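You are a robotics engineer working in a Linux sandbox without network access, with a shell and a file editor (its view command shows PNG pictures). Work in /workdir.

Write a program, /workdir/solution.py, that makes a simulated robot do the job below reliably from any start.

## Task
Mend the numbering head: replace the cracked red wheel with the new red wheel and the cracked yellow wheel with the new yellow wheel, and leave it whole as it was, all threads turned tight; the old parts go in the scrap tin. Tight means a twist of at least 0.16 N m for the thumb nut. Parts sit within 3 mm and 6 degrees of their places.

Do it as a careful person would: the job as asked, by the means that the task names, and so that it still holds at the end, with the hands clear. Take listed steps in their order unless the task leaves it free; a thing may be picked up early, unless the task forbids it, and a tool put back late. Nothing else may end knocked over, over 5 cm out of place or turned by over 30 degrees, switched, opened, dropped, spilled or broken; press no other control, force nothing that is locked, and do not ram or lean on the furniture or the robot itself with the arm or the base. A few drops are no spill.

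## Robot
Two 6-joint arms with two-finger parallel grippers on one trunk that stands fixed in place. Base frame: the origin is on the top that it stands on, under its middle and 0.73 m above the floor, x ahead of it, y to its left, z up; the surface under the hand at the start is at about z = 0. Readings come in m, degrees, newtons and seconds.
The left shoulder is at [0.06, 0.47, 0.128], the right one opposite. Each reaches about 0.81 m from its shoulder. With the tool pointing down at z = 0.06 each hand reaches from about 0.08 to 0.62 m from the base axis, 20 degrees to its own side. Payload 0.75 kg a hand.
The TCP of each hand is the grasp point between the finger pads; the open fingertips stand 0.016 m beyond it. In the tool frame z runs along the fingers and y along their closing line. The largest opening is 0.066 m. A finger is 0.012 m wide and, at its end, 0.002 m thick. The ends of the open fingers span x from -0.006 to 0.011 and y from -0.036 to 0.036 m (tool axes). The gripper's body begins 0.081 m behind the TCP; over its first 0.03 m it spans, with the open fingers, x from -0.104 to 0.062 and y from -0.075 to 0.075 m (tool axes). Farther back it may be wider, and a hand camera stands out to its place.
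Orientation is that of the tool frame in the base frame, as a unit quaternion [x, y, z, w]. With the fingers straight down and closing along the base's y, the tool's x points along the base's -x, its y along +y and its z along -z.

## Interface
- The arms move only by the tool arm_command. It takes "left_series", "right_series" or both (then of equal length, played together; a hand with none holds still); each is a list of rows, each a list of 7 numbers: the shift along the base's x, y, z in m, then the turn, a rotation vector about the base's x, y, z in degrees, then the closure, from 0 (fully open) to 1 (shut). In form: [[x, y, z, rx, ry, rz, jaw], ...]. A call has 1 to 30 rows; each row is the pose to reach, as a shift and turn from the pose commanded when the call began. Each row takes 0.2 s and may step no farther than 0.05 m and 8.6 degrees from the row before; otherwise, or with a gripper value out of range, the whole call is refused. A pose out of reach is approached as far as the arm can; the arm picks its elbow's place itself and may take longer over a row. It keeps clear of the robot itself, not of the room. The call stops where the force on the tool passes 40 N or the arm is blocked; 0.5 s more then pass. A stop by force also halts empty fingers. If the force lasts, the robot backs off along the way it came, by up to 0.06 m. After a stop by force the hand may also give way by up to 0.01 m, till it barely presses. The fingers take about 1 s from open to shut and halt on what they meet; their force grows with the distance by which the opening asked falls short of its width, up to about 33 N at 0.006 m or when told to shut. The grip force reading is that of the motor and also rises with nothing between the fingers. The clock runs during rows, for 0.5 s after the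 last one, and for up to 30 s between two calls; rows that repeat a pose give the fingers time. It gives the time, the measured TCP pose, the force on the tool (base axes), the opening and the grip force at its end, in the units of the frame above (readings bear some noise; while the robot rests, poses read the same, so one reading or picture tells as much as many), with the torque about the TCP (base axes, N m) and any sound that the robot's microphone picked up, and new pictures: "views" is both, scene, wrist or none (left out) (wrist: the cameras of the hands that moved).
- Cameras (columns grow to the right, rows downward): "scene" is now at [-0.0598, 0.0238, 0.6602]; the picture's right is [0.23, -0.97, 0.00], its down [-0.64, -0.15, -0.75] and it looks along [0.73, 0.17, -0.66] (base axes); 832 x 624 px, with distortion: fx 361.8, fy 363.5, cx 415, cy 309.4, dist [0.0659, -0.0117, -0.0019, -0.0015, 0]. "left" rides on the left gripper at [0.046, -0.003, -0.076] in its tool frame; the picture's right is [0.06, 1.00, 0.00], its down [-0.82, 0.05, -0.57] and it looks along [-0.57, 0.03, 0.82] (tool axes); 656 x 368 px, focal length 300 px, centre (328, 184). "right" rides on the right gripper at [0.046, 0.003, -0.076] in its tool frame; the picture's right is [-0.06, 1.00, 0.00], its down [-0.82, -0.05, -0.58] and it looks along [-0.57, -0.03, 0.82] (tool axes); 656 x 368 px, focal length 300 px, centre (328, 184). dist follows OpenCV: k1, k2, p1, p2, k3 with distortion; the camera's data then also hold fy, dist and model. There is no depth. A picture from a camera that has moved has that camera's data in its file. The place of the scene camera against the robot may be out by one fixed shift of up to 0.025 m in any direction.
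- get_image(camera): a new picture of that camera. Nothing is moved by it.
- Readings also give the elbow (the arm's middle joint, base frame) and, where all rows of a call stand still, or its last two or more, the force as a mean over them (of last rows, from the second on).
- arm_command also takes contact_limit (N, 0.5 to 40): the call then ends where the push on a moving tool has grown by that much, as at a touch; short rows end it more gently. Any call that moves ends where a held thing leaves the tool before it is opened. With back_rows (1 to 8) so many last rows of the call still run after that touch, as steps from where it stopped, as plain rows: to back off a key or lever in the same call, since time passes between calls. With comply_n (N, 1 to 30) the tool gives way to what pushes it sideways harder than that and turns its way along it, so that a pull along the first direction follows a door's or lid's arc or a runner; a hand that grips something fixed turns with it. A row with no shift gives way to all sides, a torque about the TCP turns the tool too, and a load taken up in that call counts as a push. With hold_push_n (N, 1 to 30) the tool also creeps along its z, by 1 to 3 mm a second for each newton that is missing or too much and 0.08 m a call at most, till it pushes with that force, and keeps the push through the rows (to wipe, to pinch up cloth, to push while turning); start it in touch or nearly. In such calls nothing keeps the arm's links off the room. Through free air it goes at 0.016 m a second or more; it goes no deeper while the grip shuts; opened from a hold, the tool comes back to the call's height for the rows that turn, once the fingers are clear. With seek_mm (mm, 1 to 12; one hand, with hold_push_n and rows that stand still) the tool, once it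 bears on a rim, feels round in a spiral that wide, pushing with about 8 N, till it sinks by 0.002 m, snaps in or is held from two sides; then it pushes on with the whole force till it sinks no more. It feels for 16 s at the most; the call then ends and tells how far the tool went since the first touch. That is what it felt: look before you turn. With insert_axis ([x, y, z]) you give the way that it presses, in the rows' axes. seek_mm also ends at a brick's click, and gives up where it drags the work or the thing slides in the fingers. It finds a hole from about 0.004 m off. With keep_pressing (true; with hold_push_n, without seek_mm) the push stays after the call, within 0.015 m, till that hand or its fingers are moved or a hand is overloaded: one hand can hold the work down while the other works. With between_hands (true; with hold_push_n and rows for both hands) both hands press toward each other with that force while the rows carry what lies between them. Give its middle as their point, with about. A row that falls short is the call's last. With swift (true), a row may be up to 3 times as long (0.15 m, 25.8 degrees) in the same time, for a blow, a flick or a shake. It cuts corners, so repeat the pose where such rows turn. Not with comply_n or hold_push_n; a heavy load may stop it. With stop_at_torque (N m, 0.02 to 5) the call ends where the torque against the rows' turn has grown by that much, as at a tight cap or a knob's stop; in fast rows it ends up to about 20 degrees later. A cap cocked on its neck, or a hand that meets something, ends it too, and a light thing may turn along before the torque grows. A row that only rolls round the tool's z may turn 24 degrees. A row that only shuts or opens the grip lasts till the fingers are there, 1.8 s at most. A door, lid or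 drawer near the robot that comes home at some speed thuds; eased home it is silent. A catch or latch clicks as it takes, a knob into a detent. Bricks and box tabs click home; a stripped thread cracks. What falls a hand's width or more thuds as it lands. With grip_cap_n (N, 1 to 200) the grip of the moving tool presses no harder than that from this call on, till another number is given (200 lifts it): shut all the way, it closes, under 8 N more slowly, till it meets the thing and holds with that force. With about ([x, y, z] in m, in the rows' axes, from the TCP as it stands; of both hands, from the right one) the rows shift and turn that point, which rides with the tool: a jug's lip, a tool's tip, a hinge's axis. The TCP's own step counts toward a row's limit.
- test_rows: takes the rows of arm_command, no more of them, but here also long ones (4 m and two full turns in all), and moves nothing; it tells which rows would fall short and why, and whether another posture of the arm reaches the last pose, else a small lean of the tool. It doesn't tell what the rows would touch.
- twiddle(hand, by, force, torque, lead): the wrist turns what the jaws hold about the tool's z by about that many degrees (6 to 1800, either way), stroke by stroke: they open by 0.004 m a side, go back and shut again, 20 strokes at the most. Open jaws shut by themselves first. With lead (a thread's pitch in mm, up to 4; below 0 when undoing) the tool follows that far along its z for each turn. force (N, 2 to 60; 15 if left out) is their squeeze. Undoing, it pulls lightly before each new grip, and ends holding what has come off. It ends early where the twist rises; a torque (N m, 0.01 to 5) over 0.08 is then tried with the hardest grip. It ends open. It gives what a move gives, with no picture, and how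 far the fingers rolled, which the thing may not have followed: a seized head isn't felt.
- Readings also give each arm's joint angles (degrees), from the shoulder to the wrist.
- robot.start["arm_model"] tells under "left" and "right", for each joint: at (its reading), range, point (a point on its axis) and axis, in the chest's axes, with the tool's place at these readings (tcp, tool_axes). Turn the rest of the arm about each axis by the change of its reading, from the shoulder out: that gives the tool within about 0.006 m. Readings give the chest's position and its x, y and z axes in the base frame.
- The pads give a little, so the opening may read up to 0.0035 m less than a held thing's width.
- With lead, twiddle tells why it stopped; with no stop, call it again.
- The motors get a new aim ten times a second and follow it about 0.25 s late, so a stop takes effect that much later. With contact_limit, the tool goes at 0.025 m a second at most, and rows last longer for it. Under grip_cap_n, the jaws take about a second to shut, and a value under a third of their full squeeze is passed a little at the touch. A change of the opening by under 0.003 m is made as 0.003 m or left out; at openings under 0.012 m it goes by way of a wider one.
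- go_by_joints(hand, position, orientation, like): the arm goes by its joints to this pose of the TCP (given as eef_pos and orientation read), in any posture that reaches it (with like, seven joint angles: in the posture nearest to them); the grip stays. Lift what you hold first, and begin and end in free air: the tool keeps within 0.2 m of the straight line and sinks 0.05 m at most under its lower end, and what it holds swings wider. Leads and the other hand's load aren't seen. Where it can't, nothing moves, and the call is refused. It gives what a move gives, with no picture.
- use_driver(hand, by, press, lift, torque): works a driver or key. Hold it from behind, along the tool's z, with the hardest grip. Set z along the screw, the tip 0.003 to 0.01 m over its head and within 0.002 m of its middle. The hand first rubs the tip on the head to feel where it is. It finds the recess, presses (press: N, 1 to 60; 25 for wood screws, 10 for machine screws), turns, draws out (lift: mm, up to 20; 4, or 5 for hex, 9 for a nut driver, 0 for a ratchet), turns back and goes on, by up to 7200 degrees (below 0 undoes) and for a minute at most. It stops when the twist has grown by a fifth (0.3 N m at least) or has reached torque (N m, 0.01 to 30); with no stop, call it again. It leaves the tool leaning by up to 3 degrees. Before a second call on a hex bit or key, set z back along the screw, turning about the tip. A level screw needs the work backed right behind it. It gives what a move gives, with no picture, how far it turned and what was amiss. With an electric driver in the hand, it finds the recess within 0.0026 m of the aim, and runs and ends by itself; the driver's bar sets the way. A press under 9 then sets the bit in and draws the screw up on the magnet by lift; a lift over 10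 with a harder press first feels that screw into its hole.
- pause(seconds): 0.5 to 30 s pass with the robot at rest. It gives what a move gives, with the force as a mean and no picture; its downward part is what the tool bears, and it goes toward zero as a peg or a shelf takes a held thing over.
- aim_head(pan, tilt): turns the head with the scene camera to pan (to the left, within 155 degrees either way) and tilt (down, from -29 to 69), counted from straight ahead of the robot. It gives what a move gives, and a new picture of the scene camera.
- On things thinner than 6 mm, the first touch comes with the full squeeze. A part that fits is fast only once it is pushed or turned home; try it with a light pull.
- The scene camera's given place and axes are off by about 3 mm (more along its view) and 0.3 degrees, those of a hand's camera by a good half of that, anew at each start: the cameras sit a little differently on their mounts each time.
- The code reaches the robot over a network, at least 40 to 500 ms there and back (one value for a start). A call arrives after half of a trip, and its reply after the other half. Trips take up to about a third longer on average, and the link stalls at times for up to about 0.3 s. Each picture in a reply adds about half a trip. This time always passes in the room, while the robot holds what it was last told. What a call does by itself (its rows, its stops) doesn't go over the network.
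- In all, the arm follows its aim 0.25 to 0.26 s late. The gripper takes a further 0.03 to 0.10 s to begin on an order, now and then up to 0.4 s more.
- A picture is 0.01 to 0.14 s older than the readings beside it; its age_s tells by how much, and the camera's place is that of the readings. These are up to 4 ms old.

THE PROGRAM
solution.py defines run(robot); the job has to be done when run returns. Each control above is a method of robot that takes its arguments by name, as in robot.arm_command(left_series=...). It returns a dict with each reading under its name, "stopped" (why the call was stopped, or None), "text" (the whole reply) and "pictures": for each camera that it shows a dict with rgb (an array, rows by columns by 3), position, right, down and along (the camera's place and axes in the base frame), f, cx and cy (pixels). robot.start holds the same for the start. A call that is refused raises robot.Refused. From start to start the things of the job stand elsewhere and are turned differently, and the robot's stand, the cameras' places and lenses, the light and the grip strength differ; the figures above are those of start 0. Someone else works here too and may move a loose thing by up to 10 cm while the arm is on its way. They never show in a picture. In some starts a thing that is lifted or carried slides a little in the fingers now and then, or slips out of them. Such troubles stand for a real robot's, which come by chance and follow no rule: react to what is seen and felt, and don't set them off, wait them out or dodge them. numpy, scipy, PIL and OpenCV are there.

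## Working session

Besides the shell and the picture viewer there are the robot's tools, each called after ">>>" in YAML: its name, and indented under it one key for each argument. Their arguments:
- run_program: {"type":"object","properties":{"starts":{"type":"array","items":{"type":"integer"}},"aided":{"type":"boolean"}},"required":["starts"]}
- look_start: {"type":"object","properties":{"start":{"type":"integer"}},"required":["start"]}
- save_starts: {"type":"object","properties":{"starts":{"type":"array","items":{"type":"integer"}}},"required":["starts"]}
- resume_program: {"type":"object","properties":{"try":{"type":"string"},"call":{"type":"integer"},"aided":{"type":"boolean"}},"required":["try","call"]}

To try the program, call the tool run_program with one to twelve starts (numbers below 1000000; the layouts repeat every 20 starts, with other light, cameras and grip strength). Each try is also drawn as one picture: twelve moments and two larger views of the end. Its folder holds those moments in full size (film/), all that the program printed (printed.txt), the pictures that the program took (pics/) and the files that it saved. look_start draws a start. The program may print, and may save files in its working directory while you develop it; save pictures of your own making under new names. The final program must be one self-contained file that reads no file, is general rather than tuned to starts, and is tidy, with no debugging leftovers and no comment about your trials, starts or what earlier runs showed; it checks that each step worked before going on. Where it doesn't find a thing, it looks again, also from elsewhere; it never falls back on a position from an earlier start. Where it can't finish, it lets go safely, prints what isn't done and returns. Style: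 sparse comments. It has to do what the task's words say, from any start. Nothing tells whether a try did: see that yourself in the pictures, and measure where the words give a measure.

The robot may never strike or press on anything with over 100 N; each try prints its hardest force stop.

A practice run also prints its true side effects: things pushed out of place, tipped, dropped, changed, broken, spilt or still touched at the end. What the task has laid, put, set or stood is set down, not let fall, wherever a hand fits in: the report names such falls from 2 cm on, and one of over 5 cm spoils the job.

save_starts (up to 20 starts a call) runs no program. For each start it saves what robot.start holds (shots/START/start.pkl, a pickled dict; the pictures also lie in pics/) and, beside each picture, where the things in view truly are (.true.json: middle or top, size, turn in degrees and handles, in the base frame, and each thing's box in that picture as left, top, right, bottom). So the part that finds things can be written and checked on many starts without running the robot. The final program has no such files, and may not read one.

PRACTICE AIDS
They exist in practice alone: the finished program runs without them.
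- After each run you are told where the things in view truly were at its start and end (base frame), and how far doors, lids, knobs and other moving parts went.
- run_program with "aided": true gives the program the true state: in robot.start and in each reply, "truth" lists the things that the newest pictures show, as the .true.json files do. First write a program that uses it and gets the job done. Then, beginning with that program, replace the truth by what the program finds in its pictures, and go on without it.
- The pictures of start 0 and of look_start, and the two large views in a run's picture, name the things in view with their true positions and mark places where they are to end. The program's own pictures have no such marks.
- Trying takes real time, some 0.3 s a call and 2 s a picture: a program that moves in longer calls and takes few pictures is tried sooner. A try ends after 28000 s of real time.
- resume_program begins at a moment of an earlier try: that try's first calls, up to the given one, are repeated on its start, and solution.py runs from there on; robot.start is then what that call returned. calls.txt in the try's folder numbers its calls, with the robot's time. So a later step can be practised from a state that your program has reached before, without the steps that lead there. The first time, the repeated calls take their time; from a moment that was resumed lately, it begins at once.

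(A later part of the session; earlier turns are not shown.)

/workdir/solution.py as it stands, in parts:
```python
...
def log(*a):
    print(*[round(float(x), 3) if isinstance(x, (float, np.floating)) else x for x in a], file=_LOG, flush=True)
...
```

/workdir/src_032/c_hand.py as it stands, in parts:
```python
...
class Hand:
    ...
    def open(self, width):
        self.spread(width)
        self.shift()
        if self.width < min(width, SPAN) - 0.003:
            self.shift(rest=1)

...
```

View /workdir/pics/m.png

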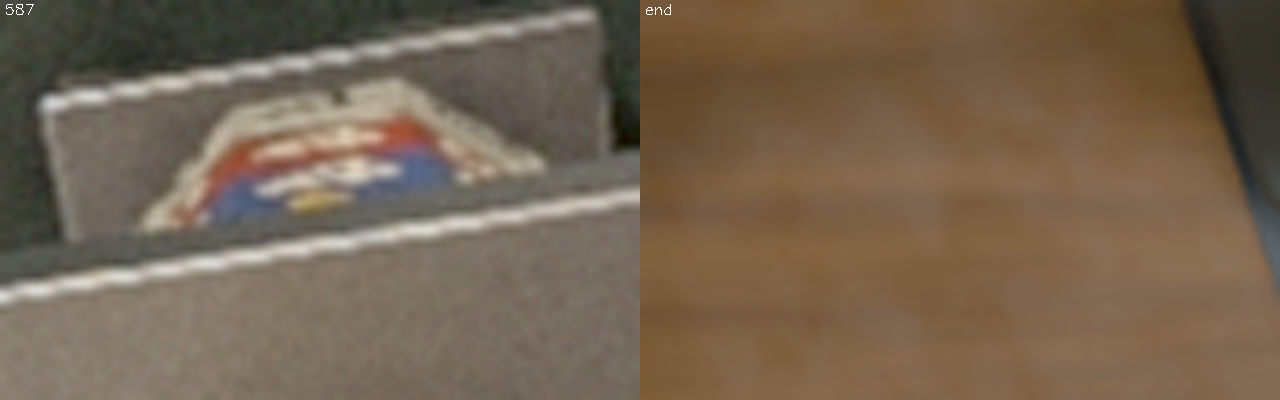

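```bash
cd /workdir && sed -n '540,548p;563,575p' runs/046_start158/calls.txt | cut -c1-330; wc runs/046_start158/calls.txt; cat dev/x_149.py; cat src/z_log.py
```

```text
540 613.1 s arm_command
541 614.3 s arm_command
542 616.5 s arm_command
543 624.9 s arm_command
544 631.1 s arm_command
545 632.0 s arm_command
546 633.2 s arm_command
547 636.6 s arm_command
548 637.3 s arm_command
563 663.0 s arm_command
564 663.1 s get_image
565 664.1 s arm_command
566 665.4 s arm_command
567 667.6 s arm_command
568 675.6 s arm_command
569 681.8 s arm_command
570 682.7 s arm_command
571 683.9 s arm_command
572 687.3 s arm_command
573 688.0 s arm_command
574 688.1 s get_image
575 689.2 s arm_command
  590  2360 13771 runs/046_start158/calls.txt
def _run(robot):
    job = Job(robot)
    job.stack = [job.white, job.red, job.blue, job.yellow, job.plate]
    job.old_red.scrapped = job.old_yellow.scrapped = True
    job.red.at = job.yellow.at = pose()
    job.survey()
    job.red.at = job.yellow.at = None
    job.old_yellow.at = job.berth(job.old_yellow)
    job.inspected = True
    job.nut.lost_at(job.on_board([0.33, 0.28]))
    job.run()


import pickle, time, traceback, os
np.set_printoptions(precision=2, suppress=True, linewidth=220)
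_LOG = open('log.txt', 'a')
_N = {'call': 0, 'truth': None}
def log(*a):
    print(*[round(float(x), 3) if isinstance(x, (float, np.floating)) else x for x in a], file=_LOG, flush=True)
def show(T):
    return None if T is None else [round(float(v), 1) for v in (*T[:3, 3] * 1000, *np.degrees(T[:2, 2]), heading(T if T[2, 2] > 0 else T[:3, :3] @ DOWN))]
def tell(*names):
    if _N['truth']: log('TRUTH', [(t['name'], t['centre'], t['yaw'], t['tilt']) for t in _N['truth'] if t['name'] in names and 'tilt' in t])
class Spy:
    def __init__(self, robot):
        self.r = robot; self.start = robot.start; self.Refused = robot.Refused; _N['truth'] = robot.start.get('truth')
        if len(self.start.get('pictures') or {}) < 3:
            self.start = dict(self.start, pictures={c: robot.get_image(camera=c)['pictures'][c] for c in ('left', 'right')})
    def __getattr__(self, name):
        f = getattr(self.r, name)
        def call(**kw):
            _N['call'] += 1
            try:
                r = f(**kw)
            except self.Refused as e:
                log('  #%d REFUSED' % _N['call'], name, str(e)[:300]); raise
            if r.get('truth') is not None and r.get('pictures'): _N['truth'] = r['truth']
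            if 't' in r and name != 'get_image':
                for side in ('left', 'right'):
                    rows = kw.get(side + '_series')
                    if rows or kw.get('hand') == side:
                        R = Rotation.from_quat(r[side + '_orientation']).as_matrix()
                        z = R[:, 2]
                        log('  #%d %.0f' % (_N['call'], r['t']), side[0].upper(), ('%dr' % len(rows), np.r_[np.array(rows[-1][:3]) * 1000, rows[-1][3:6]].round(1).tolist()) if rows else name,
                            '> p', (np.array(r[side + '_eef_pos']) * 1000).round(1).tolist(), 'z', np.degrees(z[:2]).round(1).tolist(), 'y%.1f' % heading(R @ DOWN), 'F', np.round(r.get(side + '_mean force', r[side + '_contact_force']), 1).tolist(), 'T%.2f' % r[side + '_wrist_torque'][2],
                            'w%.1f/%.0f' % (r[side + '_gripper_width'] * 1000, r[side + '_gripper_force']), rows and {k: v for k, v in kw.items() if 'series' not in k} or '', r['stopped'] or '',
                            {k: v for k, v in r.items() if not k.startswith(('left_', 'right_', 'chest', 'head', 'text', 'truth', 'pictures', 'left joints', 'right joints', 'stopped')) and k != 't'} or '')
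            for p in (r.get('pictures') or {}).values(): p['n'] = _N['call']
            return r
        return call
_View = View.__init__
def _view(self, pic):
    _View(self, pic); self.n = pic.get('n', 0); self.pic = {k: v for k, v in pic.items() if k != 'rgb'}; self.raw = pic['rgb']; self.truth = _N['truth']
View.__init__ = _view
def keep(view, **meta):
    os.makedirs('v', exist_ok=True)
    f = 'v/%04d' % view.n
    if not os.path.exists(f + '.png'): cv2.imwrite(f + '.png', view.raw[..., ::-1])
    with open(f + '.pkl', 'ab') as o: pickle.dump(dict(meta, pic=view.pic, T=view.T, truth=view.truth, free=cv2.imencode('.png', view.free)[1]), o)
def trace(view, name, solids, W, s, q, **meta):
    uv = outline(view, solids, W, s)[1]
    keep(view, name=name, W=W, s=s, q=q, uv=uv[view.is_free(uv)].astype(np.float32), **meta)
    log('  see', view.n, name, 'q%.2f' % q, show(W))
def budget():
    _N['bad'] = _N.get('bad', 0) + 1
    if _N['bad'] > BUDGET: raise RuntimeError('budget')
BUDGET = 10
_run = run
def run(robot):
    t0, c0 = time.time(), time.process_time()
    try:
        _run(Spy(robot))
    except Exception:
        log(traceback.format_exc()); print(traceback.format_exc()[-80:])
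    log('REAL', time.time() - t0, 'CPU', time.process_time() - c0, time.strftime('%X'))
```

```bash
cd /workdir && cat src/c_hand.py
```

```text
FINGER = np.array([[12.8, 13.1, -8.7], [8.0, 0.55, 17.1], [-2.2, 0.3, 16.0], [-17.6, 4.5, -28.7]]) * MM
TIP = 0.016
SPAN = 0.066


def gripper(opening):
    """Points on the outside of the fingers, the body and the camera, in the tool's frame."""
    fingers = [[i * x, j * (opening / MM / 2 + y), z] for i in (-1, 0, 1) for j in (-1, 1)
               for x, y, z in ((8, 2, 16), (11, 7, 5), (15, 13, -9), (22, 25, -40), (28, 36, -65))]
    fingers += [[i * x, j * opening / MM / 2, z] for i in (-1, 1) for j in (-1, 0, 1)
                for x, z in ((20, -30), (24, -50))]
    body = [[x, y, -81] for x in np.linspace(-104, 40, 10) for y in np.linspace(-75, 75, 11) if x > -45 or abs(y) < 50]
    rest = [[62, y, -62] for y in (-12, 0, 12)] + [[x, y, -111] for x in (-40, 0, 40) for y in (-105, 105)]
    return np.array(fingers + body + rest) * MM


class Hand:
    """One arm. read is the pose it reports, aim the one it was last sent, T the reading less its known tilt.

    hold is the pose of the held part in the tool's frame, taken that pose when it was gripped."""

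    def __init__(self, robot, side):
        self.robot, self.side = robot, side
        model = robot.start['arm_model'][side]
        shoulder, elbow, wrist = np.array(model['point'])[[1, 3, 5]]
        self.shoulder = shoulder + robot.start['chest position']
        self.arm = np.linalg.norm(elbow - shoulder) + np.linalg.norm(wrist - elbow) - 0.010
        self.length = np.linalg.norm(model['tcp'] - wrist)
        self.note(robot.start)
        self.aim = self.read.copy()
        self.jaw = 0.0
        self.skew = np.eye(3)
        self.mount = inv(self.read) @ View(robot.start['pictures'][side]).T
        self.parked = self.calibrated = self.anchored = False
        self.part = self.hold = self.taken = None
        self.full, self.balks = 0.0, 0

    def note(self, reply):
        mine = {key[len(self.side) + 1:]: value for key, value in reply.items() if key.startswith(self.side)}
        self.read = pose(mine['eef_pos'], Rotation.from_quat(mine['orientation']).as_matrix())
        self.width, self.joints = mine['gripper_width'], list(mine['joint angles'])
        self.force = np.array(mine.get('mean force', mine['contact_force']))
        self.torque = np.array(mine['wrist_torque'])
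        return reply

    def bearing(self, T):
        return math.degrees(math.atan2(T[1, 3] - self.shoulder[1], T[0, 3] - self.shoulder[0]))

    def twist(self, T):
        """The wrist's roll at a pose."""
        return wrap(heading(T[:3, :3] @ DOWN) - self.bearing(T))

    def lack(self, T):
        """How far a pose lies out of reach."""
        return np.linalg.norm(T[:3, 3] - self.length * T[:3, 2] - self.shoulder) - self.arm

    def within_reach(self, T):
        """The pose, leaned outward as little as the arm's reach allows."""
        nod = rot(rot([0, 0, self.bearing(T)]) @ [0, -0.5, 0])
        for _ in range(70):
            if self.lack(T) > 0:
                T = pose(T[:3, 3], nod @ T[:3, :3])
        return T

    @property
    def error(self):
        Z = rot([0, 0, self.bearing(self.read)])
        return Z @ self.skew @ Z.T

    @property
    def T(self):
        return pose(self.read[:3, 3], self.error @ self.read[:3, :3])

    def level(self, upright, trust=1.0):
        """Learns the tilt of the readings from the seen axis of something that stands upright."""
        Z = rot([0, 0, self.bearing(self.read)])
        self.skew = Z.T @ rot(trust * np.degrees(np.cross(upright, [0, 0, 1]))) @ self.error @ Z

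    def off(self, goal):
        goal = self.within_reach(pose(goal[:3, 3], self.error.T @ goal[:3, :3]))
        return goal[:3, 3] - self.read[:3, 3], rotvec(goal[:3, :3] @ self.read[:3, :3].T)

    def shift(self, d=(0, 0, 0), w=(0, 0, 0), step=0.03, turn=8.0, rest=0, **options):
        """Moves the aim; returns why the move was stopped, if it was."""
        d, w = np.array(d, float), np.array(w, float)
        n = math.ceil(max(np.linalg.norm(d) / step, np.linalg.norm(w) / turn, 1e-6))
        if n + rest > 30:
            return (self.shift(d / 2, w / 2, step, turn, **options)
                    or self.shift(d / 2, w / 2, step, turn, rest, **options))
        return self.play([np.r_[d, w] * k / n for k in [*range(1, n + 1), *[n] * rest]], **options)

    def play(self, path, **options):
        rows = [[*map(float, row), self.jaw] for row in path]
        reply = self.note(self.robot.arm_command(**{self.side + '_series': rows}, **options))
        stop, d, w = reply['stopped'], rows[-1][:3], rows[-1][3:6]
        self.anchored &= not any('out of reach' in key for key in reply)
        self.aim = pose(self.aim[:3, 3] + d, rot(w) @ self.aim[:3, :3])
        if stop:
            self.aim = pose(self.read[:3, 3], self.read if 'measured one' in stop else self.aim)
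        log('       aim-read', (self.aim - self.read)[:3, 3] / MM, rotvec(self.aim[:3, :3] @ self.read[:3, :3].T))
        if self.part and (self.width < self.full - 0.008 or 'left the tool' in (stop or '')):
            raise Trouble(f'the {self.part.name} slipped from the fingers')
        if stop and ('passed its limit' in stop or 'blocked' in stop):
            raise Trouble(f'the {self.side} hand ran into something')
        return stop

    def anchor(self):
        """Sends the arm to about where it reads, so that its aim is known and it can roll on the spot."""
        aim = self.within_reach(up(0.008) @ self.read)
        self.note(self.robot.go_by_joints(hand=self.side, position=aim[:3, 3].tolist(), like=self.joints,
                                          orientation=Rotation.from_matrix(aim[:3, :3]).as_quat().tolist()))
        self.aim, self.anchored = aim, True

    def roll(self, by, turn=23.0, **options):
        return self.shift(w=-by * self.aim[:3, 2], turn=turn, **options)

    def wobble(self, by):
        tilts = (1, 0), (0, 0), (-1, 0), (0, 1), (0, 0), (0, -1), (0, 0)
        self.play([[0, 0, 0, by * x, by * y, 0] for x, y in tilts for _ in range(3 if x or y else 1)])

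    def rise(self, z):
        for _ in range(4):
            if self.read[2, 3] < z - 0.008:
                self.shift(*self.off(up(z + 0.008 - self.read[2, 3]) @ self.T))

    def spread(self, width):
        """Sets the opening for the moves that follow."""
        self.jaw = float(np.clip(1 - width / SPAN, 0, 1))

    def release(self, width):
        self.part, self.balks = None, 0
        self.spread(width)
        self.shift()
        if self.width < min(width, SPAN) - 0.003:
            self.shift(rest=1)

    def shut(self, force):
        self.jaw = 1.0
        self.shift(rest=1, grip_cap_n=force)

    def go(self, goal, step=0.04):
        by = self.twist(goal) - self.twist(self.T) + self.bearing(goal) - self.bearing(self.T)
        spare = 8 * max(apart(goal, self.T) / step, 4)
        if abs(by) > spare:
            self.roll(np.clip(by, -165 - self.twist(self.T), 165 - self.twist(self.T)))
        return self.shift(*self.off(goal), step=step)

    def settle(self, goal, tol=0.0012, ztol=0.002, wtol=1.5, tries=5, short=0.0):
        """Corrects the aim by the readings until the hand is at the goal. Rising is jerky, so too low is better.

        short: how far above the goal the hand may come to rest on something."""
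        stuck = 0
        for _ in range(tries):
            d, w = self.off(goal)
            level = -ztol < d[2] < 2.2 * ztol
            if level and np.hypot(*d[:2]) < tol and np.linalg.norm(w) < wtol:
                break
            z = self.read[2, 3]
            dz = min(d[2], 0) if level else 0.95 * d[2] + 0.002 * stuck * np.sign(d[2])
            self.shift([*0.85 * d[:2], dz], 0.85 * w, step=0.025)
            if self.force[2] > 6 and 0 < self.read[2, 3] - goal[2, 3] < short:
                break
            if self.force[2] > 10:
                raise Trouble(f'something is in the way of the {self.side} hand')
            stuck = not level and (self.read[2, 3] - z) / d[2] < 0.2

    def fingers(self, view, mount):
        return [view.project(apply(inv(mount), (FINGER + [0, self.width / 2, 0]) * [1, sign, 1])) for sign in (-1, 1)]

    def look(self):
        view = View(self.robot.get_image(camera=self.side)['pictures'][self.side])
        view.T = self.T @ self.mount
        for (c, a, b, d), x in zip(self.fingers(view, self.mount), (-50, 700)):
            view.cover([(x, c[1] - 5), c, a, b, d, b + 4 * (d - b), (x, 900)])
        return view

    def calibrate(self):
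        """Finds the camera's true place on the hand from the outline of the fingers."""
        view = self.look()

        def marks(x):
            out = []
            for line in self.fingers(view, pose(x) @ self.mount):
                for a, b in zip(line, line[1:]):
                    t = (b - a) / np.linalg.norm(b - a)
                    out.append(np.c_[a + np.outer(np.linspace(0.1, 0.85, 20), b - a), [[-t[1], t[0]]] * 20])
            return np.vstack(out)

        def refined(shift):
            def miss(x):
                return ((marks(x) - m)[:, :2] * m[:, 2:]).sum(1) - at[best]

            for reach in (12, 6, 3, 2):
                m = marks(shift)
                at, strength = edge_peaks(view, m[:, :2], m[:, 2:], reach)
                best = np.arange(len(m)), (strength * np.exp(-0.5 * (at / reach) ** 2)).argmax(1)
                shift = least_squares(lambda x: miss(x) * strength[best], shift,
                                      loss='cauchy', f_scale=reach / 4, x_scale=MM).x
            return shift, np.mean(strength[best] * np.exp(-miss(shift) ** 2))

        shift, q = max((refined(np.array([x, 0, z]) * MM) for x in (-3, 0, 3) for z in (-6, -2, 2, 6)), key=quality)
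        log('mount', self.side, shift / MM, q)
        self.mount = pose(shift) @ self.mount
        self.calibrated = q > 0.72
```

```bash
cd /workdir && cat > dev/replay.py <<'E'
import re,sys,ast
run,a,b=sys.argv[1],int(sys.argv[2]),int(sys.argv[3])
calls=[]
for l in open(f'/workdir/runs/{run}/log.txt'):
    m=re.match(r"  #(\d+) \d+ ([LR]) \('(\d+)r', (\[.*?\])\) > .* w([\d.]+)/(-?\d+) ?(\{.*?\})?",l)
    if m and a<int(m[1])<=b:
        calls.append((int(m[1]),m[2],int(m[3]),ast.literal_eval(m[4]),float(m[5]),int(m[6]),ast.literal_eval(m[7]) if m[7] else {}))
print('''import numpy as np
CALLS=%r
def run(robot):
    out=open('log.txt','w')
    def tell(n,r):
        t=robot.get_image(camera='scene')['truth']
        print(n,np.round(np.array(r['left_eef_pos'])*1000,1),np.round(r['left_contact_force'],1),[(x['name'][:6],x['yaw'],x['tilt'],round(x['centre'][2]*1000,1)) for x in t if x['name'] in ('yellow wheel','blue wheel','red wheel','white wheel','end plate','service block','thumb nut') and 'tilt' in x],file=out,flush=True)
    tell(0,robot.start)
    for n,side,k,row,w,f,opt in CALLS:
        jaw=1.0 if f>10 else 1-0.0388/0.066
        row=np.array(row)*[.001,.001,.001,1,1,1]
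        m=1 if k==2 and opt else k
        r=robot.arm_command(**{{'L':'left','R':'right'}[side]+'_series':[[*map(float,row*min(i+1,m)/m),jaw] for i in range(k)]},**opt)
        tell(n,r)
'''%calls)
E
python dev/replay.py 046_start158 517 580 > solution.py && head -c 600 solution.py
```

```text
import numpy as np
CALLS=[(518, 'L', 13, [0.0, 0.0, 0.0, 13.8, -19.3, -295.6], 25.2, 33, {'hold_push_n': 7, 'stop_at_torque': 0.12}), (519, 'L', 1, [0.0, 0.0, 0.0, 0.0, 0.0, 0.0], 39.2, 0, {}), (520, 'L', 3, [0.0, 0.0, 62.1, -0.0, 0.0, 0.0], 39.2, 0, {}), (521, 'L', 14, [0.0, 0.0, 0.0, -14.5, 20.3, 310.5], 39.2, 0, {}), (522, 'L', 1, [3.6, 2.1, -4.5, 0.0, -0.3, 1.3], 39.2, 0, {}), (524, 'L', 2, [1.0, 1.6, -28.5, 0.0, -0.7, -0.1], 39.2, 0, {}), (526, 'L', 1, [-0.4, 0.4, -9.6, -1.2, -1.1, -0.8], 39.2, 0, {}), (527, 'L', 1, [-0.9, -1.2, -1.9, -0.4, -0.1, -0.8], 39.2, 0, {}), (528, 'L', 1, [-1.0, 
```

>>> resume_program:
  try: "046_start158"
  call: 517
  aided: true

```text
start 158: the program ran to its end; ended at 700 s after 107 calls; force stops 0; side effects: head nut is still touched; picture: runs/047_start158/film.png
truly, at the start (base frame, m): white wheel middle [0.305, 0.015, 0.046], turned -87.0 degrees; red wheel middle [0.378, 0.2, 0.017], turned 35.0 degrees; blue wheel middle [0.305, 0.015, 0.073], turned -87.0 degrees; yellow wheel middle [0.396, 0.33, 0.017], turned 26.0 degrees; end plate middle [0.306, 0.008, 0.098], turned -87.0 degrees; thumb nut middle [0.305, 0.015, 0.111], turned -87.0 degrees; cracked red wheel middle [0.305, 0.015, 0.06], turned -87.0 degrees; cracked yellow wheel middle [0.305, 0.015, 0.087], turned -87.0 degrees; scrap tin top [0.369, -0.185, 0.014], turned -87.0 degrees; postage printer print key middle [0.568, -0.456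, 0.129], slid to -0.0 (shut 0.0, open 0.003); service block middle [0.305, 0.015, 0.063], turned -87.0 degrees; grey baize board middle [0.305, 0.015, 0.005], turned -87.0 degrees; postage printer middle [0.58, -0.455, 0.062], turned -87.0 degrees; numbering press knob middle [0.313, -0.68, 0.074], turned to -0.0 degrees (shut 0.0, open 18.0); sleeve heat sealer bar middle [0.552, 0.254, 0.096], turned to -0.0 degrees (shut 0.0, open 24.0); numbering press middle [0.317, -0.68, 0.042], turned -87.0 degrees
truly, at the end (base frame, m): white wheel middle [0.306, 0.015, 0.046], turned -86.0 degrees; red wheel middle [0.306, 0.015, 0.06], turned -86.0 degrees; blue wheel middle [0.306, 0.015, 0.073], turned -87.0 degrees; yellow wheel middle [0.306, 0.015, 0.087], turned -87.0 degrees; end plate middle [0.306, 0.007, 0.098], turned -87.0 degrees; thumb nut middle [0.306, 0.015, 0.112], turned -173.0 degrees; cracked red wheel middle [0.37, -0.168, 0.021], turned -178.0 degrees; cracked yellow wheel middle [0.37, -0.212, 0.021], turned -177.0 degrees; scrap tin top [0.369, -0.186, 0.014], turned -87.0 degrees; service block middle [0.306, 0.015, 0.063], turned -87.0 degrees; grey baize board middle [0.306, 0.015, 0.005], turned -87.0 degrees; scrap tin middle [0.369, -0.186, 0.021], turned -87.0 degrees; numbering press knob middle [0.313, -0.68, 0.074], turned to -0.0 degrees (shut 0.0, open 18.0); leaflet middle [0.569, -0.168, 0.123], turned -92.0 degrees; postage printer print key middle [0.568, -0.456, 0.129], slid to -0.0 (shut 0.0, open 0.003); sleeve heat sealer bar middle [0.552, 0.254, 0.096], turned to -0.0 degrees (shut 0.0, open 24.0)
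truly, parts that move: postage printer print key slides from 0 (shut) to 3 (open) mm: -0 at the start, -0 to -0 on the way, -0 at the end; numbering press knob turns from 0 (shut) to 18 (open) degrees: -0 at the start, -0 to -0 on the way, -0 at the end; sleeve heat sealer bar turns from 0 (shut) to 24 (open) degrees: -0 at the start, -0 to -0 on the way, -0 at the end; library seal press lever turns from 0 (shut) to 26 (open) degrees: -0 at the start, -0 to -0 on the way, -0 at the end; library seal press seal die slides from 0 (shut) to 16 (open) mm: -0 at the start, -0 to -0 on the way, -0 at the end; coin counting bank zero key slides from 0 (shut) to 3 (open) mm: -0 at the start, -0 to -0 on the way, -0 at the end; hole punch lever turns from 0 (shut) to 20 (open) degrees: -0 at the start, -0 to -0 on the way, -0 at the end; coin counting bank lid turns from 0 (shut) to 100 (open) degrees: -0 at the start, -0 to -0 on the way, -0 at the end
```

```bash
cd /workdir && cp dev/final_046.py solution.py && cut -c1-330 runs/047_start158/log.txt | sed "s/'//g"
```

```text
0 [304.5  10.3 134. ] [ 3.  -2.6  5.5] [(white , -86.0, 0, 46.0), (red wh, -86.0, 0, 60.0), (blue w, -87.0, 0, 73.0), (yellow, -87.0, 0, 87.0), (end pl, -87.0, 0, 98.0), (thumb , 103.0, 0, 117.0), (servic, -87.0, 0, 63.0)]
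518 [306.   10.8 131.7] [-1.3  0.4  5.3] [(white , -86.0, 0, 46.0), (red wh, -86.0, 0, 60.0), (blue w, -87.0, 0, 73.0), (yellow, -87.0, 0, 87.0), (end pl, -87.0, 0, 98.0), (thumb , 173.0, 0, 116.0), (servic, -87.0, 0, 63.0)]
519 [305.6  11.4 127.3] [ 0.3  0.2 -0.3] [(white , -86.0, 0, 46.0), (red wh, -86.0, 0, 60.0), (blue w, -87.0, 0, 73.0), (yellow, -87.0, 0, 87.0), (end pl, -87.0, 0, 98.0), (thumb , 173.0, 0, 116.0), (servic, -87.0, 0, 63.0)]
520 [305.3  12.1 185.3] [-2.8  3.9 -1.2] [(white , -86.0, 0, 46.0), (red wh, -86.0, 0, 60.0), (blue w, -87.0, 0, 73.0), (yellow, -87.0, 0, 87.0), (end pl, -87.0, 0, 98.0), (thumb , 173.0, 0, 116.0), (servic, -87.0, 0, 63.0)]
521 [299.7  10.  185.6] [-2.4  3.4 -0.6] [(white , -86.0, 0, 46.0), (red wh, -86.0, 0, 60.0), (blue w, -87.0, 0, 73.0), (yellow, -87.0, 0, 87.0), (end pl, -87.0, 0, 98.0), (thumb , 173.0, 0, 116.0), (servic, -87.0, 0, 63.0)]
522 [302.3   8.8 179.2] [ 0.1 -1.8  1.8] [(white , -86.0, 0, 46.0), (red wh, -86.0, 0, 60.0), (blue w, -87.0, 0, 73.0), (yellow, -87.0, 0, 87.0), (end pl, -87.0, 0, 98.0), (thumb , 173.0, 0, 116.0), (servic, -87.0, 0, 63.0)]
524 [304.4  11.3 142.9] [ 2.3 -3.7  0.1] [(white , -86.0, 0, 46.0), (red wh, -86.0, 0, 60.0), (blue w, -87.0, 0, 73.0), (yellow, -87.0, 0, 87.0), (end pl, -87.0, 0, 98.0), (thumb , 173.0, 0, 116.0), (servic, -87.0, 0, 63.0)]
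526 [305.1  12.5 134.9] [ 2.4 -4.9 -0.1] [(white , -86.0, 0, 46.0), (red wh, -86.0, 0, 60.0), (blue w, -87.0, 0, 73.0), (yellow, -87.0, 0, 87.0), (end pl, -87.0, 0, 98.0), (thumb , 173.0, 0, 116.0), (servic, -87.0, 0, 63.0)]
527 [305.4  12.4 132.9] [ 1.4 -3.3 -0.4] [(white , -86.0, 0, 46.0), (red wh, -86.0, 0, 60.0), (blue w, -87.0, 0, 73.0), (yellow, -87.0, 0, 87.0), (end pl, -87.0, 0, 98.0), (thumb , 173.0, 0, 116.0), (servic, -87.0, 0, 63.0)]
528 [305.1  12.8 132.8] [ 1.1 -2.2 -0.2] [(white , -86.0, 0, 46.0), (red wh, -86.0, 0, 60.0), (blue w, -87.0, 0, 73.0), (yellow, -87.0, 0, 87.0), (end pl, -87.0, 0, 98.0), (thumb , 173.0, 0, 116.0), (servic, -87.0, 0, 63.0)]
529 [304.4  12.5 132.8] [ 1.9 -1.9  1. ] [(white , -86.0, 0, 46.0), (red wh, -86.0, 0, 60.0), (blue w, -87.0, 0, 73.0), (yellow, -87.0, 0, 87.0), (end pl, -87.0, 0, 98.0), (thumb , 173.0, 0, 116.0), (servic, -87.0, 0, 63.0)]
530 [304.3  12.6 132.7] [-0.7 -0.1  8.1] [(white , -86.0, 0, 46.0), (red wh, -86.0, 0, 60.0), (blue w, -87.0, 0, 73.0), (yellow, -87.0, 0, 87.0), (end pl, -87.0, 0, 98.0), (thumb , 173.0, 0, 116.0), (servic, -87.0, 0, 63.0)]
531 [302.9  13.1 128.6] [-4.9  7.6  7.7] [(white , -86.0, 0, 46.0), (red wh, -86.0, 0, 60.0), (blue w, -87.0, 0, 73.0), (yellow, -87.0, 0, 87.0), (end pl, -87.0, 0, 98.0), (thumb , -149.0, 0, 115.0), (servic, -87.0, 0, 63.0)]
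532 [304.2  11.  122.3] [-1.1  0.6  0.8] [(white , -86.0, 0, 46.0), (red wh, -86.0, 0, 60.0), (blue w, -87.0, 0, 73.0), (yellow, -87.0, 0, 87.0), (end pl, -87.0, 0, 98.0), (thumb , -149.0, 0, 115.0), (servic, -87.0, 0, 63.0)]
533 [304.9  10.  185.2] [-2.2  3.4 -1.1] [(white , -86.0, 0, 46.0), (red wh, -86.0, 0, 60.0), (blue w, -87.0, 0, 73.0), (yellow, -87.0, 0, 87.0), (end pl, -87.0, 0, 98.0), (thumb , -149.0, 0, 115.0), (servic, -87.0, 0, 63.0)]
534 [304.3   9.8 185.8] [-0.1  0.2  0.3] [(white , -86.0, 0, 46.0), (red wh, -86.0, 0, 60.0), (blue w, -87.0, 0, 73.0), (yellow, -87.0, 0, 87.0), (end pl, -87.0, 0, 98.0), (thumb , -149.0, 0, 115.0), (servic, -87.0, 0, 63.0)]
535 [303.8   9.7 184.7] [-0.1 -0.2 -0.2] [(white , -86.0, 0, 46.0), (red wh, -86.0, 0, 60.0), (blue w, -87.0, 0, 73.0), (yellow, -87.0, 0, 87.0), (end pl, -87.0, 0, 98.0), (thumb , -149.0, 0, 115.0), (servic, -87.0, 0, 63.0)]
537 [302.1  13.3 146.3] [ 0.6 -2.5  0.7] [(white , -86.0, 0, 46.0), (red wh, -86.0, 0, 60.0), (blue w, -87.0, 0, 73.0), (yellow, -87.0, 0, 87.0), (end pl, -87.0, 0, 98.0), (thumb , -149.0, 0, 115.0), (servic, -87.0, 0, 63.0)]
539 [303.1  11.2 140. ] [-0.4  0.   1.3] [(white , -86.0, 0, 46.0), (red wh, -86.0, 0, 60.0), (blue w, -87.0, 0, 73.0), (yellow, -87.0, 0, 87.0), (end pl, -87.0, 0, 98.0), (thumb , -149.0, 0, 115.0), (servic, -87.0, 0, 63.0)]
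540 [304.4  12.5 132.8] [-0.8  1.6 -0.8] [(white , -86.0, 0, 46.0), (red wh, -86.0, 0, 60.0), (blue w, -87.0, 0, 73.0), (yellow, -87.0, 0, 87.0), (end pl, -87.0, 0, 98.0), (thumb , -149.0, 0, 115.0), (servic, -87.0, 0, 63.0)]
541 [304.6  12.5 132.8] [-1.4  0.4  1.1] [(white , -86.0, 0, 46.0), (red wh, -86.0, 0, 60.0), (blue w, -87.0, 0, 73.0), (yellow, -87.0, 0, 87.0), (end pl, -87.0, 0, 98.0), (thumb , -149.0, 0, 115.0), (servic, -87.0, 0, 63.0)]
542 [304.6  12.5 132.8] [-0.9  1.9  8.5] [(white , -86.0, 0, 46.0), (red wh, -86.0, 0, 60.0), (blue w, -87.0, 0, 73.0), (yellow, -87.0, 0, 87.0), (end pl, -87.0, 0, 98.0), (thumb , -149.0, 0, 115.0), (servic, -87.0, 0, 63.0)]
543 [304.8  10.  131.8] [-0.5 -2.1  8.1] [(white , -86.0, 0, 46.0), (red wh, -86.0, 0, 60.0), (blue w, -87.0, 0, 73.0), (yellow, -87.0, 0, 87.0), (end pl, -87.0, 0, 98.0), (thumb , 52.0, 0, 115.0), (servic, -87.0, 0, 63.0)]
544 [303.9  12.4 129.7] [-3.3  3.5  9. ] [(white , -86.0, 0, 46.0), (red wh, -86.0, 0, 60.0), (blue w, -87.0, 0, 73.0), (yellow, -87.0, 0, 87.0), (end pl, -87.0, 0, 98.0), (thumb , -110.0, 0, 114.0), (servic, -87.0, 0, 63.0)]
545 [305.   13.1 120.4] [-2.4  2.6 -1.3] [(white , -86.0, 0, 46.0), (red wh, -86.0, 0, 60.0), (blue w, -87.0, 0, 73.0), (yellow, -87.0, 0, 87.0), (end pl, -87.0, 0, 98.0), (thumb , -110.0, 0, 114.0), (servic, -87.0, 0, 63.0)]
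546 [306.2  11.2 186.7] [-2.2  3.  -1.1] [(white , -86.0, 0, 46.0), (red wh, -86.0, 0, 60.0), (blue w, -87.0, 0, 73.0), (yellow, -87.0, 0, 87.0), (end pl, -87.0, 0, 98.0), (thumb , -110.0, 0, 114.0), (servic, -87.0, 0, 63.0)]
547 [305.3  11.6 185.7] [-0.9  2.  -0.5] [(white , -86.0, 0, 46.0), (red wh, -86.0, 0, 60.0), (blue w, -87.0, 0, 73.0), (yellow, -87.0, 0, 87.0), (end pl, -87.0, 0, 98.0), (thumb , -110.0, 0, 114.0), (servic, -87.0, 0, 63.0)]
548 [306.2   9.8 174.4] [ 1.8 -3.6  0.9] [(white , -86.0, 0, 46.0), (red wh, -86.0, 0, 60.0), (blue w, -87.0, 0, 73.0), (yellow, -87.0, 0, 87.0), (end pl, -87.0, 0, 98.0), (thumb , -110.0, 0, 114.0), (servic, -87.0, 0, 63.0)]
550 [306.4  11.8 149.8] [ 2.6 -3.8  0.1] [(white , -86.0, 0, 46.0), (red wh, -86.0, 0, 60.0), (blue w, -87.0, 0, 73.0), (yellow, -87.0, 0, 87.0), (end pl, -87.0, 0, 98.0), (thumb , -110.0, 0, 114.0), (servic, -87.0, 0, 63.0)]
552 [304.9  13.2 134.7] [ 1.6 -3.3 -0.2] [(white , -86.0, 0, 46.0), (red wh, -86.0, 0, 60.0), (blue w, -87.0, 0, 73.0), (yellow, -87.0, 0, 87.0), (end pl, -87.0, 0, 98.0), (thumb , -110.0, 0, 114.0), (servic, -87.0, 0, 63.0)]
553 [305.1  12.7 134.3] [ 1.1 -1.9  0.1] [(white , -86.0, 0, 46.0), (red wh, -86.0, 0, 60.0), (blue w, -87.0, 0, 73.0), (yellow, -87.0, 0, 87.0), (end pl, -87.0, 0, 98.0), (thumb , -110.0, 0, 114.0), (servic, -87.0, 0, 63.0)]
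554 [304.7  12.4 133.9] [ 2.6 -2.8  1.4] [(white , -86.0, 0, 46.0), (red wh, -86.0, 0, 60.0), (blue w, -87.0, 0, 73.0), (yellow, -87.0, 0, 87.0), (end pl, -87.0, 0, 98.0), (thumb , -110.0, 0, 114.0), (servic, -87.0, 0, 63.0)]
555 [304.6  12.5 133.8] [-0.1  1.6  7.6] [(white , -86.0, 0, 46.0), (red wh, -86.0, 0, 60.0), (blue w, -87.0, 0, 73.0), (yellow, -87.0, 0, 87.0), (end pl, -87.0, 0, 98.0), (thumb , -110.0, 0, 114.0), (servic, -87.0, 0, 63.0)]
556 [304.5  10.1 132. ] [ 1.2 -0.2  8. ] [(white , -86.0, 0, 46.0), (red wh, -86.0, 0, 60.0), (blue w, -87.0, 0, 73.0), (yellow, -87.0, 0, 87.0), (end pl, -87.0, 0, 98.0), (thumb , 92.0, 0, 114.0), (servic, -87.0, 0, 63.0)]
557 [303.6  12.3 129.7] [-2.9  4.3  7.6] [(white , -86.0, 0, 46.0), (red wh, -86.0, 0, 60.0), (blue w, -87.0, 0, 73.0), (yellow, -87.0, 0, 87.0), (end pl, -87.0, 0, 98.0), (thumb , -69.0, 0, 113.0), (servic, -87.0, 0, 63.0)]
558 [304.9  11.  124.4] [0.4 0.  1.6] [(white , -86.0, 0, 46.0), (red wh, -86.0, 0, 60.0), (blue w, -87.0, 0, 73.0), (yellow, -87.0, 0, 87.0), (end pl, -87.0, 0, 98.0), (thumb , -69.0, 0, 113.0), (servic, -87.0, 0, 63.0)]
559 [304.6  11.9 184. ] [-1.6  4.1 -1.2] [(white , -86.0, 0, 46.0), (red wh, -86.0, 0, 60.0), (blue w, -87.0, 0, 73.0), (yellow, -87.0, 0, 87.0), (end pl, -87.0, 0, 98.0), (thumb , -69.0, 0, 113.0), (servic, -87.0, 0, 63.0)]
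560 [301.5   8.3 186.1] [-0.6  0.   0.7] [(white , -86.0, 0, 46.0), (red wh, -86.0, 0, 60.0), (blue w, -87.0, 0, 73.0), (yellow, -87.0, 0, 87.0), (end pl, -87.0, 0, 98.0), (thumb , -69.0, 0, 113.0), (servic, -87.0, 0, 63.0)]
561 [303.4  11.2 184.6] [-2.4  2.1 -0.9] [(white , -86.0, 0, 46.0), (red wh, -86.0, 0, 60.0), (blue w, -87.0, 0, 73.0), (yellow, -87.0, 0, 87.0), (end pl, -87.0, 0, 98.0), (thumb , -69.0, 0, 113.0), (servic, -87.0, 0, 63.0)]
563 [304.6  10.2 152.5] [-0.7 -1.9  1.1] [(white , -86.0, 0, 46.0), (red wh, -86.0, 0, 60.0), (blue w, -87.0, 0, 73.0), (yellow, -87.0, 0, 87.0), (end pl, -87.0, 0, 98.0), (thumb , -69.0, 0, 113.0), (servic, -87.0, 0, 63.0)]
565 [303.9  11.5 133.1] [ 0.8 -2.3  1.3] [(white , -86.0, 0, 46.0), (red wh, -86.0, 0, 60.0), (blue w, -87.0, 0, 73.0), (yellow, -87.0, 0, 87.0), (end pl, -87.0, 0, 98.0), (thumb , -69.0, 0, 113.0), (servic, -87.0, 0, 63.0)]
566 [304.7  12.2 133.2] [ 0.  -1.2  0.3] [(white , -86.0, 0, 46.0), (red wh, -86.0, 0, 60.0), (blue w, -87.0, 0, 73.0), (yellow, -87.0, 0, 87.0), (end pl, -87.0, 0, 98.0), (thumb , -69.0, 0, 113.0), (servic, -87.0, 0, 63.0)]
567 [304.7  12.3 133.2] [-1.6  0.9  8.6] [(white , -86.0, 0, 46.0), (red wh, -86.0, 0, 60.0), (blue w, -87.0, 0, 73.0), (yellow, -87.0, 0, 87.0), (end pl, -87.0, 0, 98.0), (thumb , -69.0, 0, 113.0), (servic, -87.0, 0, 63.0)]
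568 [305.    9.8 132.2] [ 0.8 -2.4  7.4] [(white , -86.0, 0, 46.0), (red wh, -86.0, 0, 60.0), (blue w, -87.0, 0, 73.0), (yellow, -87.0, 0, 87.0), (end pl, -87.0, 0, 98.0), (thumb , 136.0, 0, 113.0), (servic, -87.0, 0, 63.0)]
569 [304.   12.  129.7] [-3.4  3.1  7.7] [(white , -86.0, 0, 46.0), (red wh, -86.0, 0, 60.0), (blue w, -87.0, 0, 73.0), (yellow, -87.0, 0, 87.0), (end pl, -87.0, 0, 98.0), (thumb , -20.0, 0, 112.0), (servic, -87.0, 0, 63.0)]
570 [304.7  12.7 122. ] [-0.5  1.3  0.7] [(white , -86.0, 0, 46.0), (red wh, -86.0, 0, 60.0), (blue w, -87.0, 0, 73.0), (yellow, -87.0, 0, 87.0), (end pl, -87.0, 0, 98.0), (thumb , -20.0, 0, 112.0), (servic, -87.0, 0, 63.0)]
571 [305.3  13.2 186.5] [-1.4  3.4 -1.4] [(white , -86.0, 0, 46.0), (red wh, -86.0, 0, 60.0), (blue w, -87.0, 0, 73.0), (yellow, -87.0, 0, 87.0), (end pl, -87.0, 0, 98.0), (thumb , -20.0, 0, 112.0), (servic, -87.0, 0, 63.0)]
572 [304.8  11.9 187.7] [-2.2  4.1 -2.5] [(white , -86.0, 0, 46.0), (red wh, -86.0, 0, 60.0), (blue w, -87.0, 0, 73.0), (yellow, -87.0, 0, 87.0), (end pl, -87.0, 0, 98.0), (thumb , -20.0, 0, 112.0), (servic, -87.0, 0, 63.0)]
573 [305.4   9.5 185.8] [ 0.6 -1.   1.1] [(white , -86.0, 0, 46.0), (red wh, -86.0, 0, 60.0), (blue w, -87.0, 0, 73.0), (yellow, -87.0, 0, 87.0), (end pl, -87.0, 0, 98.0), (thumb , -20.0, 0, 112.0), (servic, -87.0, 0, 63.0)]
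575 [304.4  11.2 142.8] [ 2.9 -4.   0.4] [(white , -86.0, 0, 46.0), (red wh, -86.0, 0, 60.0), (blue w, -87.0, 0, 73.0), (yellow, -87.0, 0, 87.0), (end pl, -87.0, 0, 98.0), (thumb , -20.0, 0, 112.0), (servic, -87.0, 0, 63.0)]
577 [303.7  11.2 132.3] [ 1.4 -4.1  0.9] [(white , -86.0, 0, 46.0), (red wh, -86.0, 0, 60.0), (blue w, -87.0, 0, 73.0), (yellow, -87.0, 0, 87.0), (end pl, -87.0, 0, 98.0), (thumb , -20.0, 0, 112.0), (servic, -87.0, 0, 63.0)]
578 [305.   11.3 132.5] [ 1.5 -4.4 -0.6] [(white , -86.0, 0, 46.0), (red wh, -86.0, 0, 60.0), (blue w, -87.0, 0, 73.0), (yellow, -87.0, 0, 87.0), (end pl, -87.0, 0, 98.0), (thumb , -19.0, 0, 112.0), (servic, -87.0, 0, 63.0)]
579 [304.8  11.5 132.5] [ 1.2 -1.1  6.2] [(white , -86.0, 0, 46.0), (red wh, -86.0, 0, 60.0), (blue w, -87.0, 0, 73.0), (yellow, -87.0, 0, 87.0), (end pl, -87.0, 0, 98.0), (thumb , -18.0, 0, 112.0), (servic, -87.0, 0, 63.0)]
580 [304.5  10.8 131.2] [ 0.3 -0.5  7.6] [(white , -86.0, 0, 46.0), (red wh, -86.0, 0, 60.0), (blue w, -87.0, 0, 73.0), (yellow, -87.0, 0, 87.0), (end pl, -87.0, 0, 98.0), (thumb , -173.0, 0, 112.0), (servic, -87.0, 0, 63.0)]
```

```bash
cd /workdir && python dev/replay.py 046_start158 580 586 > solution.py
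```

```text
(no output)
```

>>> resume_program:
  try: "046_start158"
  call: 580
  aided: true

```text
start 158: the program ran to its end; ended at 707 s after 13 calls; force stops 0; side effects: none; picture: runs/048_start158/film.png
truly, at the start (base frame, m): white wheel middle [0.305, 0.015, 0.046], turned -87.0 degrees; red wheel middle [0.378, 0.2, 0.017], turned 35.0 degrees; blue wheel middle [0.305, 0.015, 0.073], turned -87.0 degrees; yellow wheel middle [0.396, 0.33, 0.017], turned 26.0 degrees; end plate middle [0.306, 0.008, 0.098], turned -87.0 degrees; thumb nut middle [0.305, 0.015, 0.111], turned -87.0 degrees; cracked red wheel middle [0.305, 0.015, 0.06], turned -87.0 degrees; cracked yellow wheel middle [0.305, 0.015, 0.087], turned -87.0 degrees; scrap tin top [0.369, -0.185, 0.014], turned -87.0 degrees; postage printer print key middle [0.568, -0.456, 0.129], slid to -0.0 (shut 0.0, open 0.003); service block middle [0.305, 0.015, 0.063], turned -87.0 degrees; grey baize board middle [0.305, 0.015, 0.005], turned -87.0 degrees; postage printer middle [0.58, -0.455, 0.062], turned -87.0 degrees; numbering press knob middle [0.313, -0.68, 0.074], turned to -0.0 degrees (shut 0.0, open 18.0); sleeve heat sealer bar middle [0.552, 0.254, 0.096], turned to -0.0 degrees (shut 0.0, open 24.0); numbering press middle [0.317, -0.68, 0.042], turned -87.0 degrees
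truly, at the end (base frame, m): white wheel middle [0.306, 0.015, 0.046], turned -86.0 degrees; red wheel middle [0.306, 0.015, 0.06], turned -86.0 degrees; blue wheel middle [0.306, 0.015, 0.073], turned -86.0 degrees; yellow wheel middle [0.306, 0.015, 0.087], turned -66.0 degrees; end plate middle [0.307, 0.007, 0.098], turned -87.0 degrees; thumb nut middle [0.306, 0.015, 0.111], turned 127.0 degrees; cracked red wheel middle [0.37, -0.168, 0.021], turned -178.0 degrees; cracked yellow wheel middle [0.37, -0.213, 0.021], turned -177.0 degrees; scrap tin top [0.369, -0.186, 0.014], turned -87.0 degrees; service block middle [0.306, 0.015, 0.063], turned -87.0 degrees; grey baize board middle [0.306, 0.015, 0.005], turned -87.0 degrees; scrap tin middle [0.369, -0.186, 0.021], turned -87.0 degrees; numbering press knob middle [0.313, -0.68, 0.074], turned to -0.0 degrees (shut 0.0, open 18.0); leaflet middle [0.569, -0.168, 0.123], turned -92.0 degrees; postage printer print key middle [0.568, -0.456, 0.129], slid to -0.0 (shut 0.0, open 0.003); sleeve heat sealer bar middle [0.552, 0.254, 0.096], turned to -0.0 degrees (shut 0.0, open 24.0)
truly, parts that move: postage printer print key slides from 0 (shut) to 3 (open) mm: -0 at the start, -0 to -0 on the way, -0 at the end; numbering press knob turns from 0 (shut) to 18 (open) degrees: -0 at the start, -0 to -0 on the way, -0 at the end; sleeve heat sealer bar turns from 0 (shut) to 24 (open) degrees: -0 at the start, -0 to -0 on the way, -0 at the end
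```

```bash
cd /workdir && cp dev/final_046.py solution.py && cut -c1-330 runs/048_start158/log.txt | sed "s/'//g"
```

```text
0 [304.7  10.4 126.4] [0.2 0.2 7.2] [(white , -86.0, 0, 46.0), (red wh, -86.0, 0, 60.0), (blue w, -86.0, 0, 73.0), (yellow, -66.0, 0, 87.0), (end pl, -87.0, 0, 98.0), (thumb , 162.0, 0, 111.0), (servic, -87.0, 0, 63.0)]
581 [304.5  10.4 126. ] [ 1.6 -0.7  0.8] [(white , -86.0, 0, 46.0), (red wh, -86.0, 0, 60.0), (blue w, -86.0, 0, 73.0), (yellow, -66.0, 0, 87.0), (end pl, -87.0, 0, 98.0), (thumb , 131.0, 0, 111.0), (servic, -87.0, 0, 63.0)]
582 [304.5  10.4 125.9] [-0.5  2.1  6.9] [(white , -86.0, 0, 46.0), (red wh, -86.0, 0, 60.0), (blue w, -86.0, 0, 73.0), (yellow, -66.0, 0, 87.0), (end pl, -87.0, 0, 98.0), (thumb , 131.0, 0, 111.0), (servic, -87.0, 0, 63.0)]
583 [304.5  10.4 125.9] [-2.2  2.7  5.6] [(white , -86.0, 0, 46.0), (red wh, -86.0, 0, 60.0), (blue w, -86.0, 0, 73.0), (yellow, -66.0, 0, 87.0), (end pl, -87.0, 0, 98.0), (thumb , 129.0, 0, 111.0), (servic, -87.0, 0, 63.0)]
584 [304.2  10.3 125.9] [-1.9  4.5 10.3] [(white , -86.0, 0, 46.0), (red wh, -86.0, 0, 60.0), (blue w, -86.0, 0, 73.0), (yellow, -66.0, 0, 87.0), (end pl, -87.0, 0, 98.0), (thumb , 127.0, 0, 111.0), (servic, -87.0, 0, 63.0)]
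585 [306.4   8.7 124.9] [ 0.9 -0.6  0.8] [(white , -86.0, 0, 46.0), (red wh, -86.0, 0, 60.0), (blue w, -86.0, 0, 73.0), (yellow, -66.0, 0, 87.0), (end pl, -87.0, 0, 98.0), (thumb , 127.0, 0, 111.0), (servic, -87.0, 0, 63.0)]
586 [305.3  11.  151.1] [-0.6  1.3 -0.9] [(white , -86.0, 0, 46.0), (red wh, -86.0, 0, 60.0), (blue w, -86.0, 0, 73.0), (yellow, -66.0, 0, 87.0), (end pl, -87.0, 0, 98.0), (thumb , 127.0, 0, 111.0), (servic, -87.0, 0, 63.0)]
```

```bash
cd /workdir && python dev/replay.py 046_start158 544 546 > solution.py
```

```text
(no output)
```

>>> resume_program:
  try: "046_start158"
  call: 544
  aided: true

```text
start 158: the program ran to its end; ended at 634 s after 5 calls; force stops 0; side effects: none; picture: runs/049_start158/film.png
truly, at the start (base frame, m): white wheel middle [0.305, 0.015, 0.046], turned -87.0 degrees; red wheel middle [0.378, 0.2, 0.017], turned 35.0 degrees; blue wheel middle [0.305, 0.015, 0.073], turned -87.0 degrees; yellow wheel middle [0.396, 0.33, 0.017], turned 26.0 degrees; end plate middle [0.306, 0.008, 0.098], turned -87.0 degrees; thumb nut middle [0.305, 0.015, 0.111], turned -87.0 degrees; cracked red wheel middle [0.305, 0.015, 0.06], turned -87.0 degrees; cracked yellow wheel middle [0.305, 0.015, 0.087], turned -87.0 degrees; scrap tin top [0.369, -0.185, 0.014], turned -87.0 degrees; postage printer print key middle [0.568, -0.456, 0.129], slid to -0.0 (shut 0.0, open 0.003); service block middle [0.305, 0.015, 0.063], turned -87.0 degrees; grey baize board middle [0.305, 0.015, 0.005], turned -87.0 degrees; postage printer middle [0.58, -0.455, 0.062], turned -87.0 degrees; numbering press knob middle [0.313, -0.68, 0.074], turned to -0.0 degrees (shut 0.0, open 18.0); sleeve heat sealer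 bar middle [0.552, 0.254, 0.096], turned to -0.0 degrees (shut 0.0, open 24.0); numbering press middle [0.317, -0.68, 0.042], turned -87.0 degrees
truly, at the end (base frame, m): white wheel middle [0.306, 0.015, 0.046], turned -86.0 degrees; red wheel middle [0.305, 0.015, 0.06], turned -86.0 degrees; blue wheel middle [0.306, 0.015, 0.073], turned -87.0 degrees; yellow wheel middle [0.306, 0.015, 0.087], turned -87.0 degrees; end plate middle [0.306, 0.008, 0.098], turned -88.0 degrees; thumb nut middle [0.306, 0.015, 0.114], turned -111.0 degrees; cracked red wheel middle [0.37, -0.168, 0.021], turned -178.0 degrees; cracked yellow wheel middle [0.37, -0.212, 0.021], turned -177.0 degrees; scrap tin top [0.369, -0.186, 0.014], turned -87.0 degrees; service block middle [0.306, 0.015, 0.063], turned -87.0 degrees; grey baize board middle [0.306, 0.015, 0.005], turned -87.0 degrees; scrap tin middle [0.369, -0.186, 0.021], turned -87.0 degrees; numbering press knob middle [0.313, -0.68, 0.074], turned to -0.0 degrees (shut 0.0, open 18.0); postage printer print key middle [0.568, -0.456, 0.129], slid to -0.0 (shut 0.0, open 0.003); leaflet middle [0.569, -0.168, 0.123], turned -92.0 degrees; numbering press middle [0.317, -0.68, 0.042], turned -87.0 degrees
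truly, parts that move: postage printer print key slides from 0 (shut) to 3 (open) mm: -0 at the start, -0 to -0 on the way, -0 at the end; numbering press knob turns from 0 (shut) to 18 (open) degrees: -0 at the start, -0 to -0 on the way, -0 at the end; sleeve heat sealer bar turns from 0 (shut) to 24 (open) degrees: -0 at the start, -0 to -0 on the way, -0 at the end
```

```bash
cd /workdir && cp dev/final_046.py solution.py && cut -c1-330 runs/049_start158/log.txt | sed "s/'//g"
```

```text
0 [303.6  12.4 126. ] [-3.1  5.8  7.6] [(white , -86.0, 0, 46.0), (red wh, -86.0, 0, 60.0), (blue w, -87.0, 0, 73.0), (yellow, -87.0, 0, 87.0), (end pl, -88.0, 0, 98.0), (thumb , -111.0, 0, 114.0), (servic, -87.0, 0, 63.0)]
545 [304.4  11.4 120.5] [-2.2  0.6  1.4] [(white , -86.0, 0, 46.0), (red wh, -86.0, 0, 60.0), (blue w, -87.0, 0, 73.0), (yellow, -87.0, 0, 87.0), (end pl, -88.0, 1, 99.0), (thumb , -111.0, 0, 114.0), (servic, -87.0, 0, 63.0)]
546 [305.7  10.3 183.7] [-2.   3.4 -0.6] [(white , -86.0, 0, 46.0), (red wh, -86.0, 0, 60.0), (blue w, -87.0, 0, 73.0), (yellow, -87.0, 0, 87.0), (end pl, -88.0, 0, 98.0), (thumb , -111.0, 0, 114.0), (servic, -87.0, 0, 63.0)]
```

```bash
cd /workdir && python dev/replay.py 046_start158 569 580 > solution.py
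```

```text
(no output)
```

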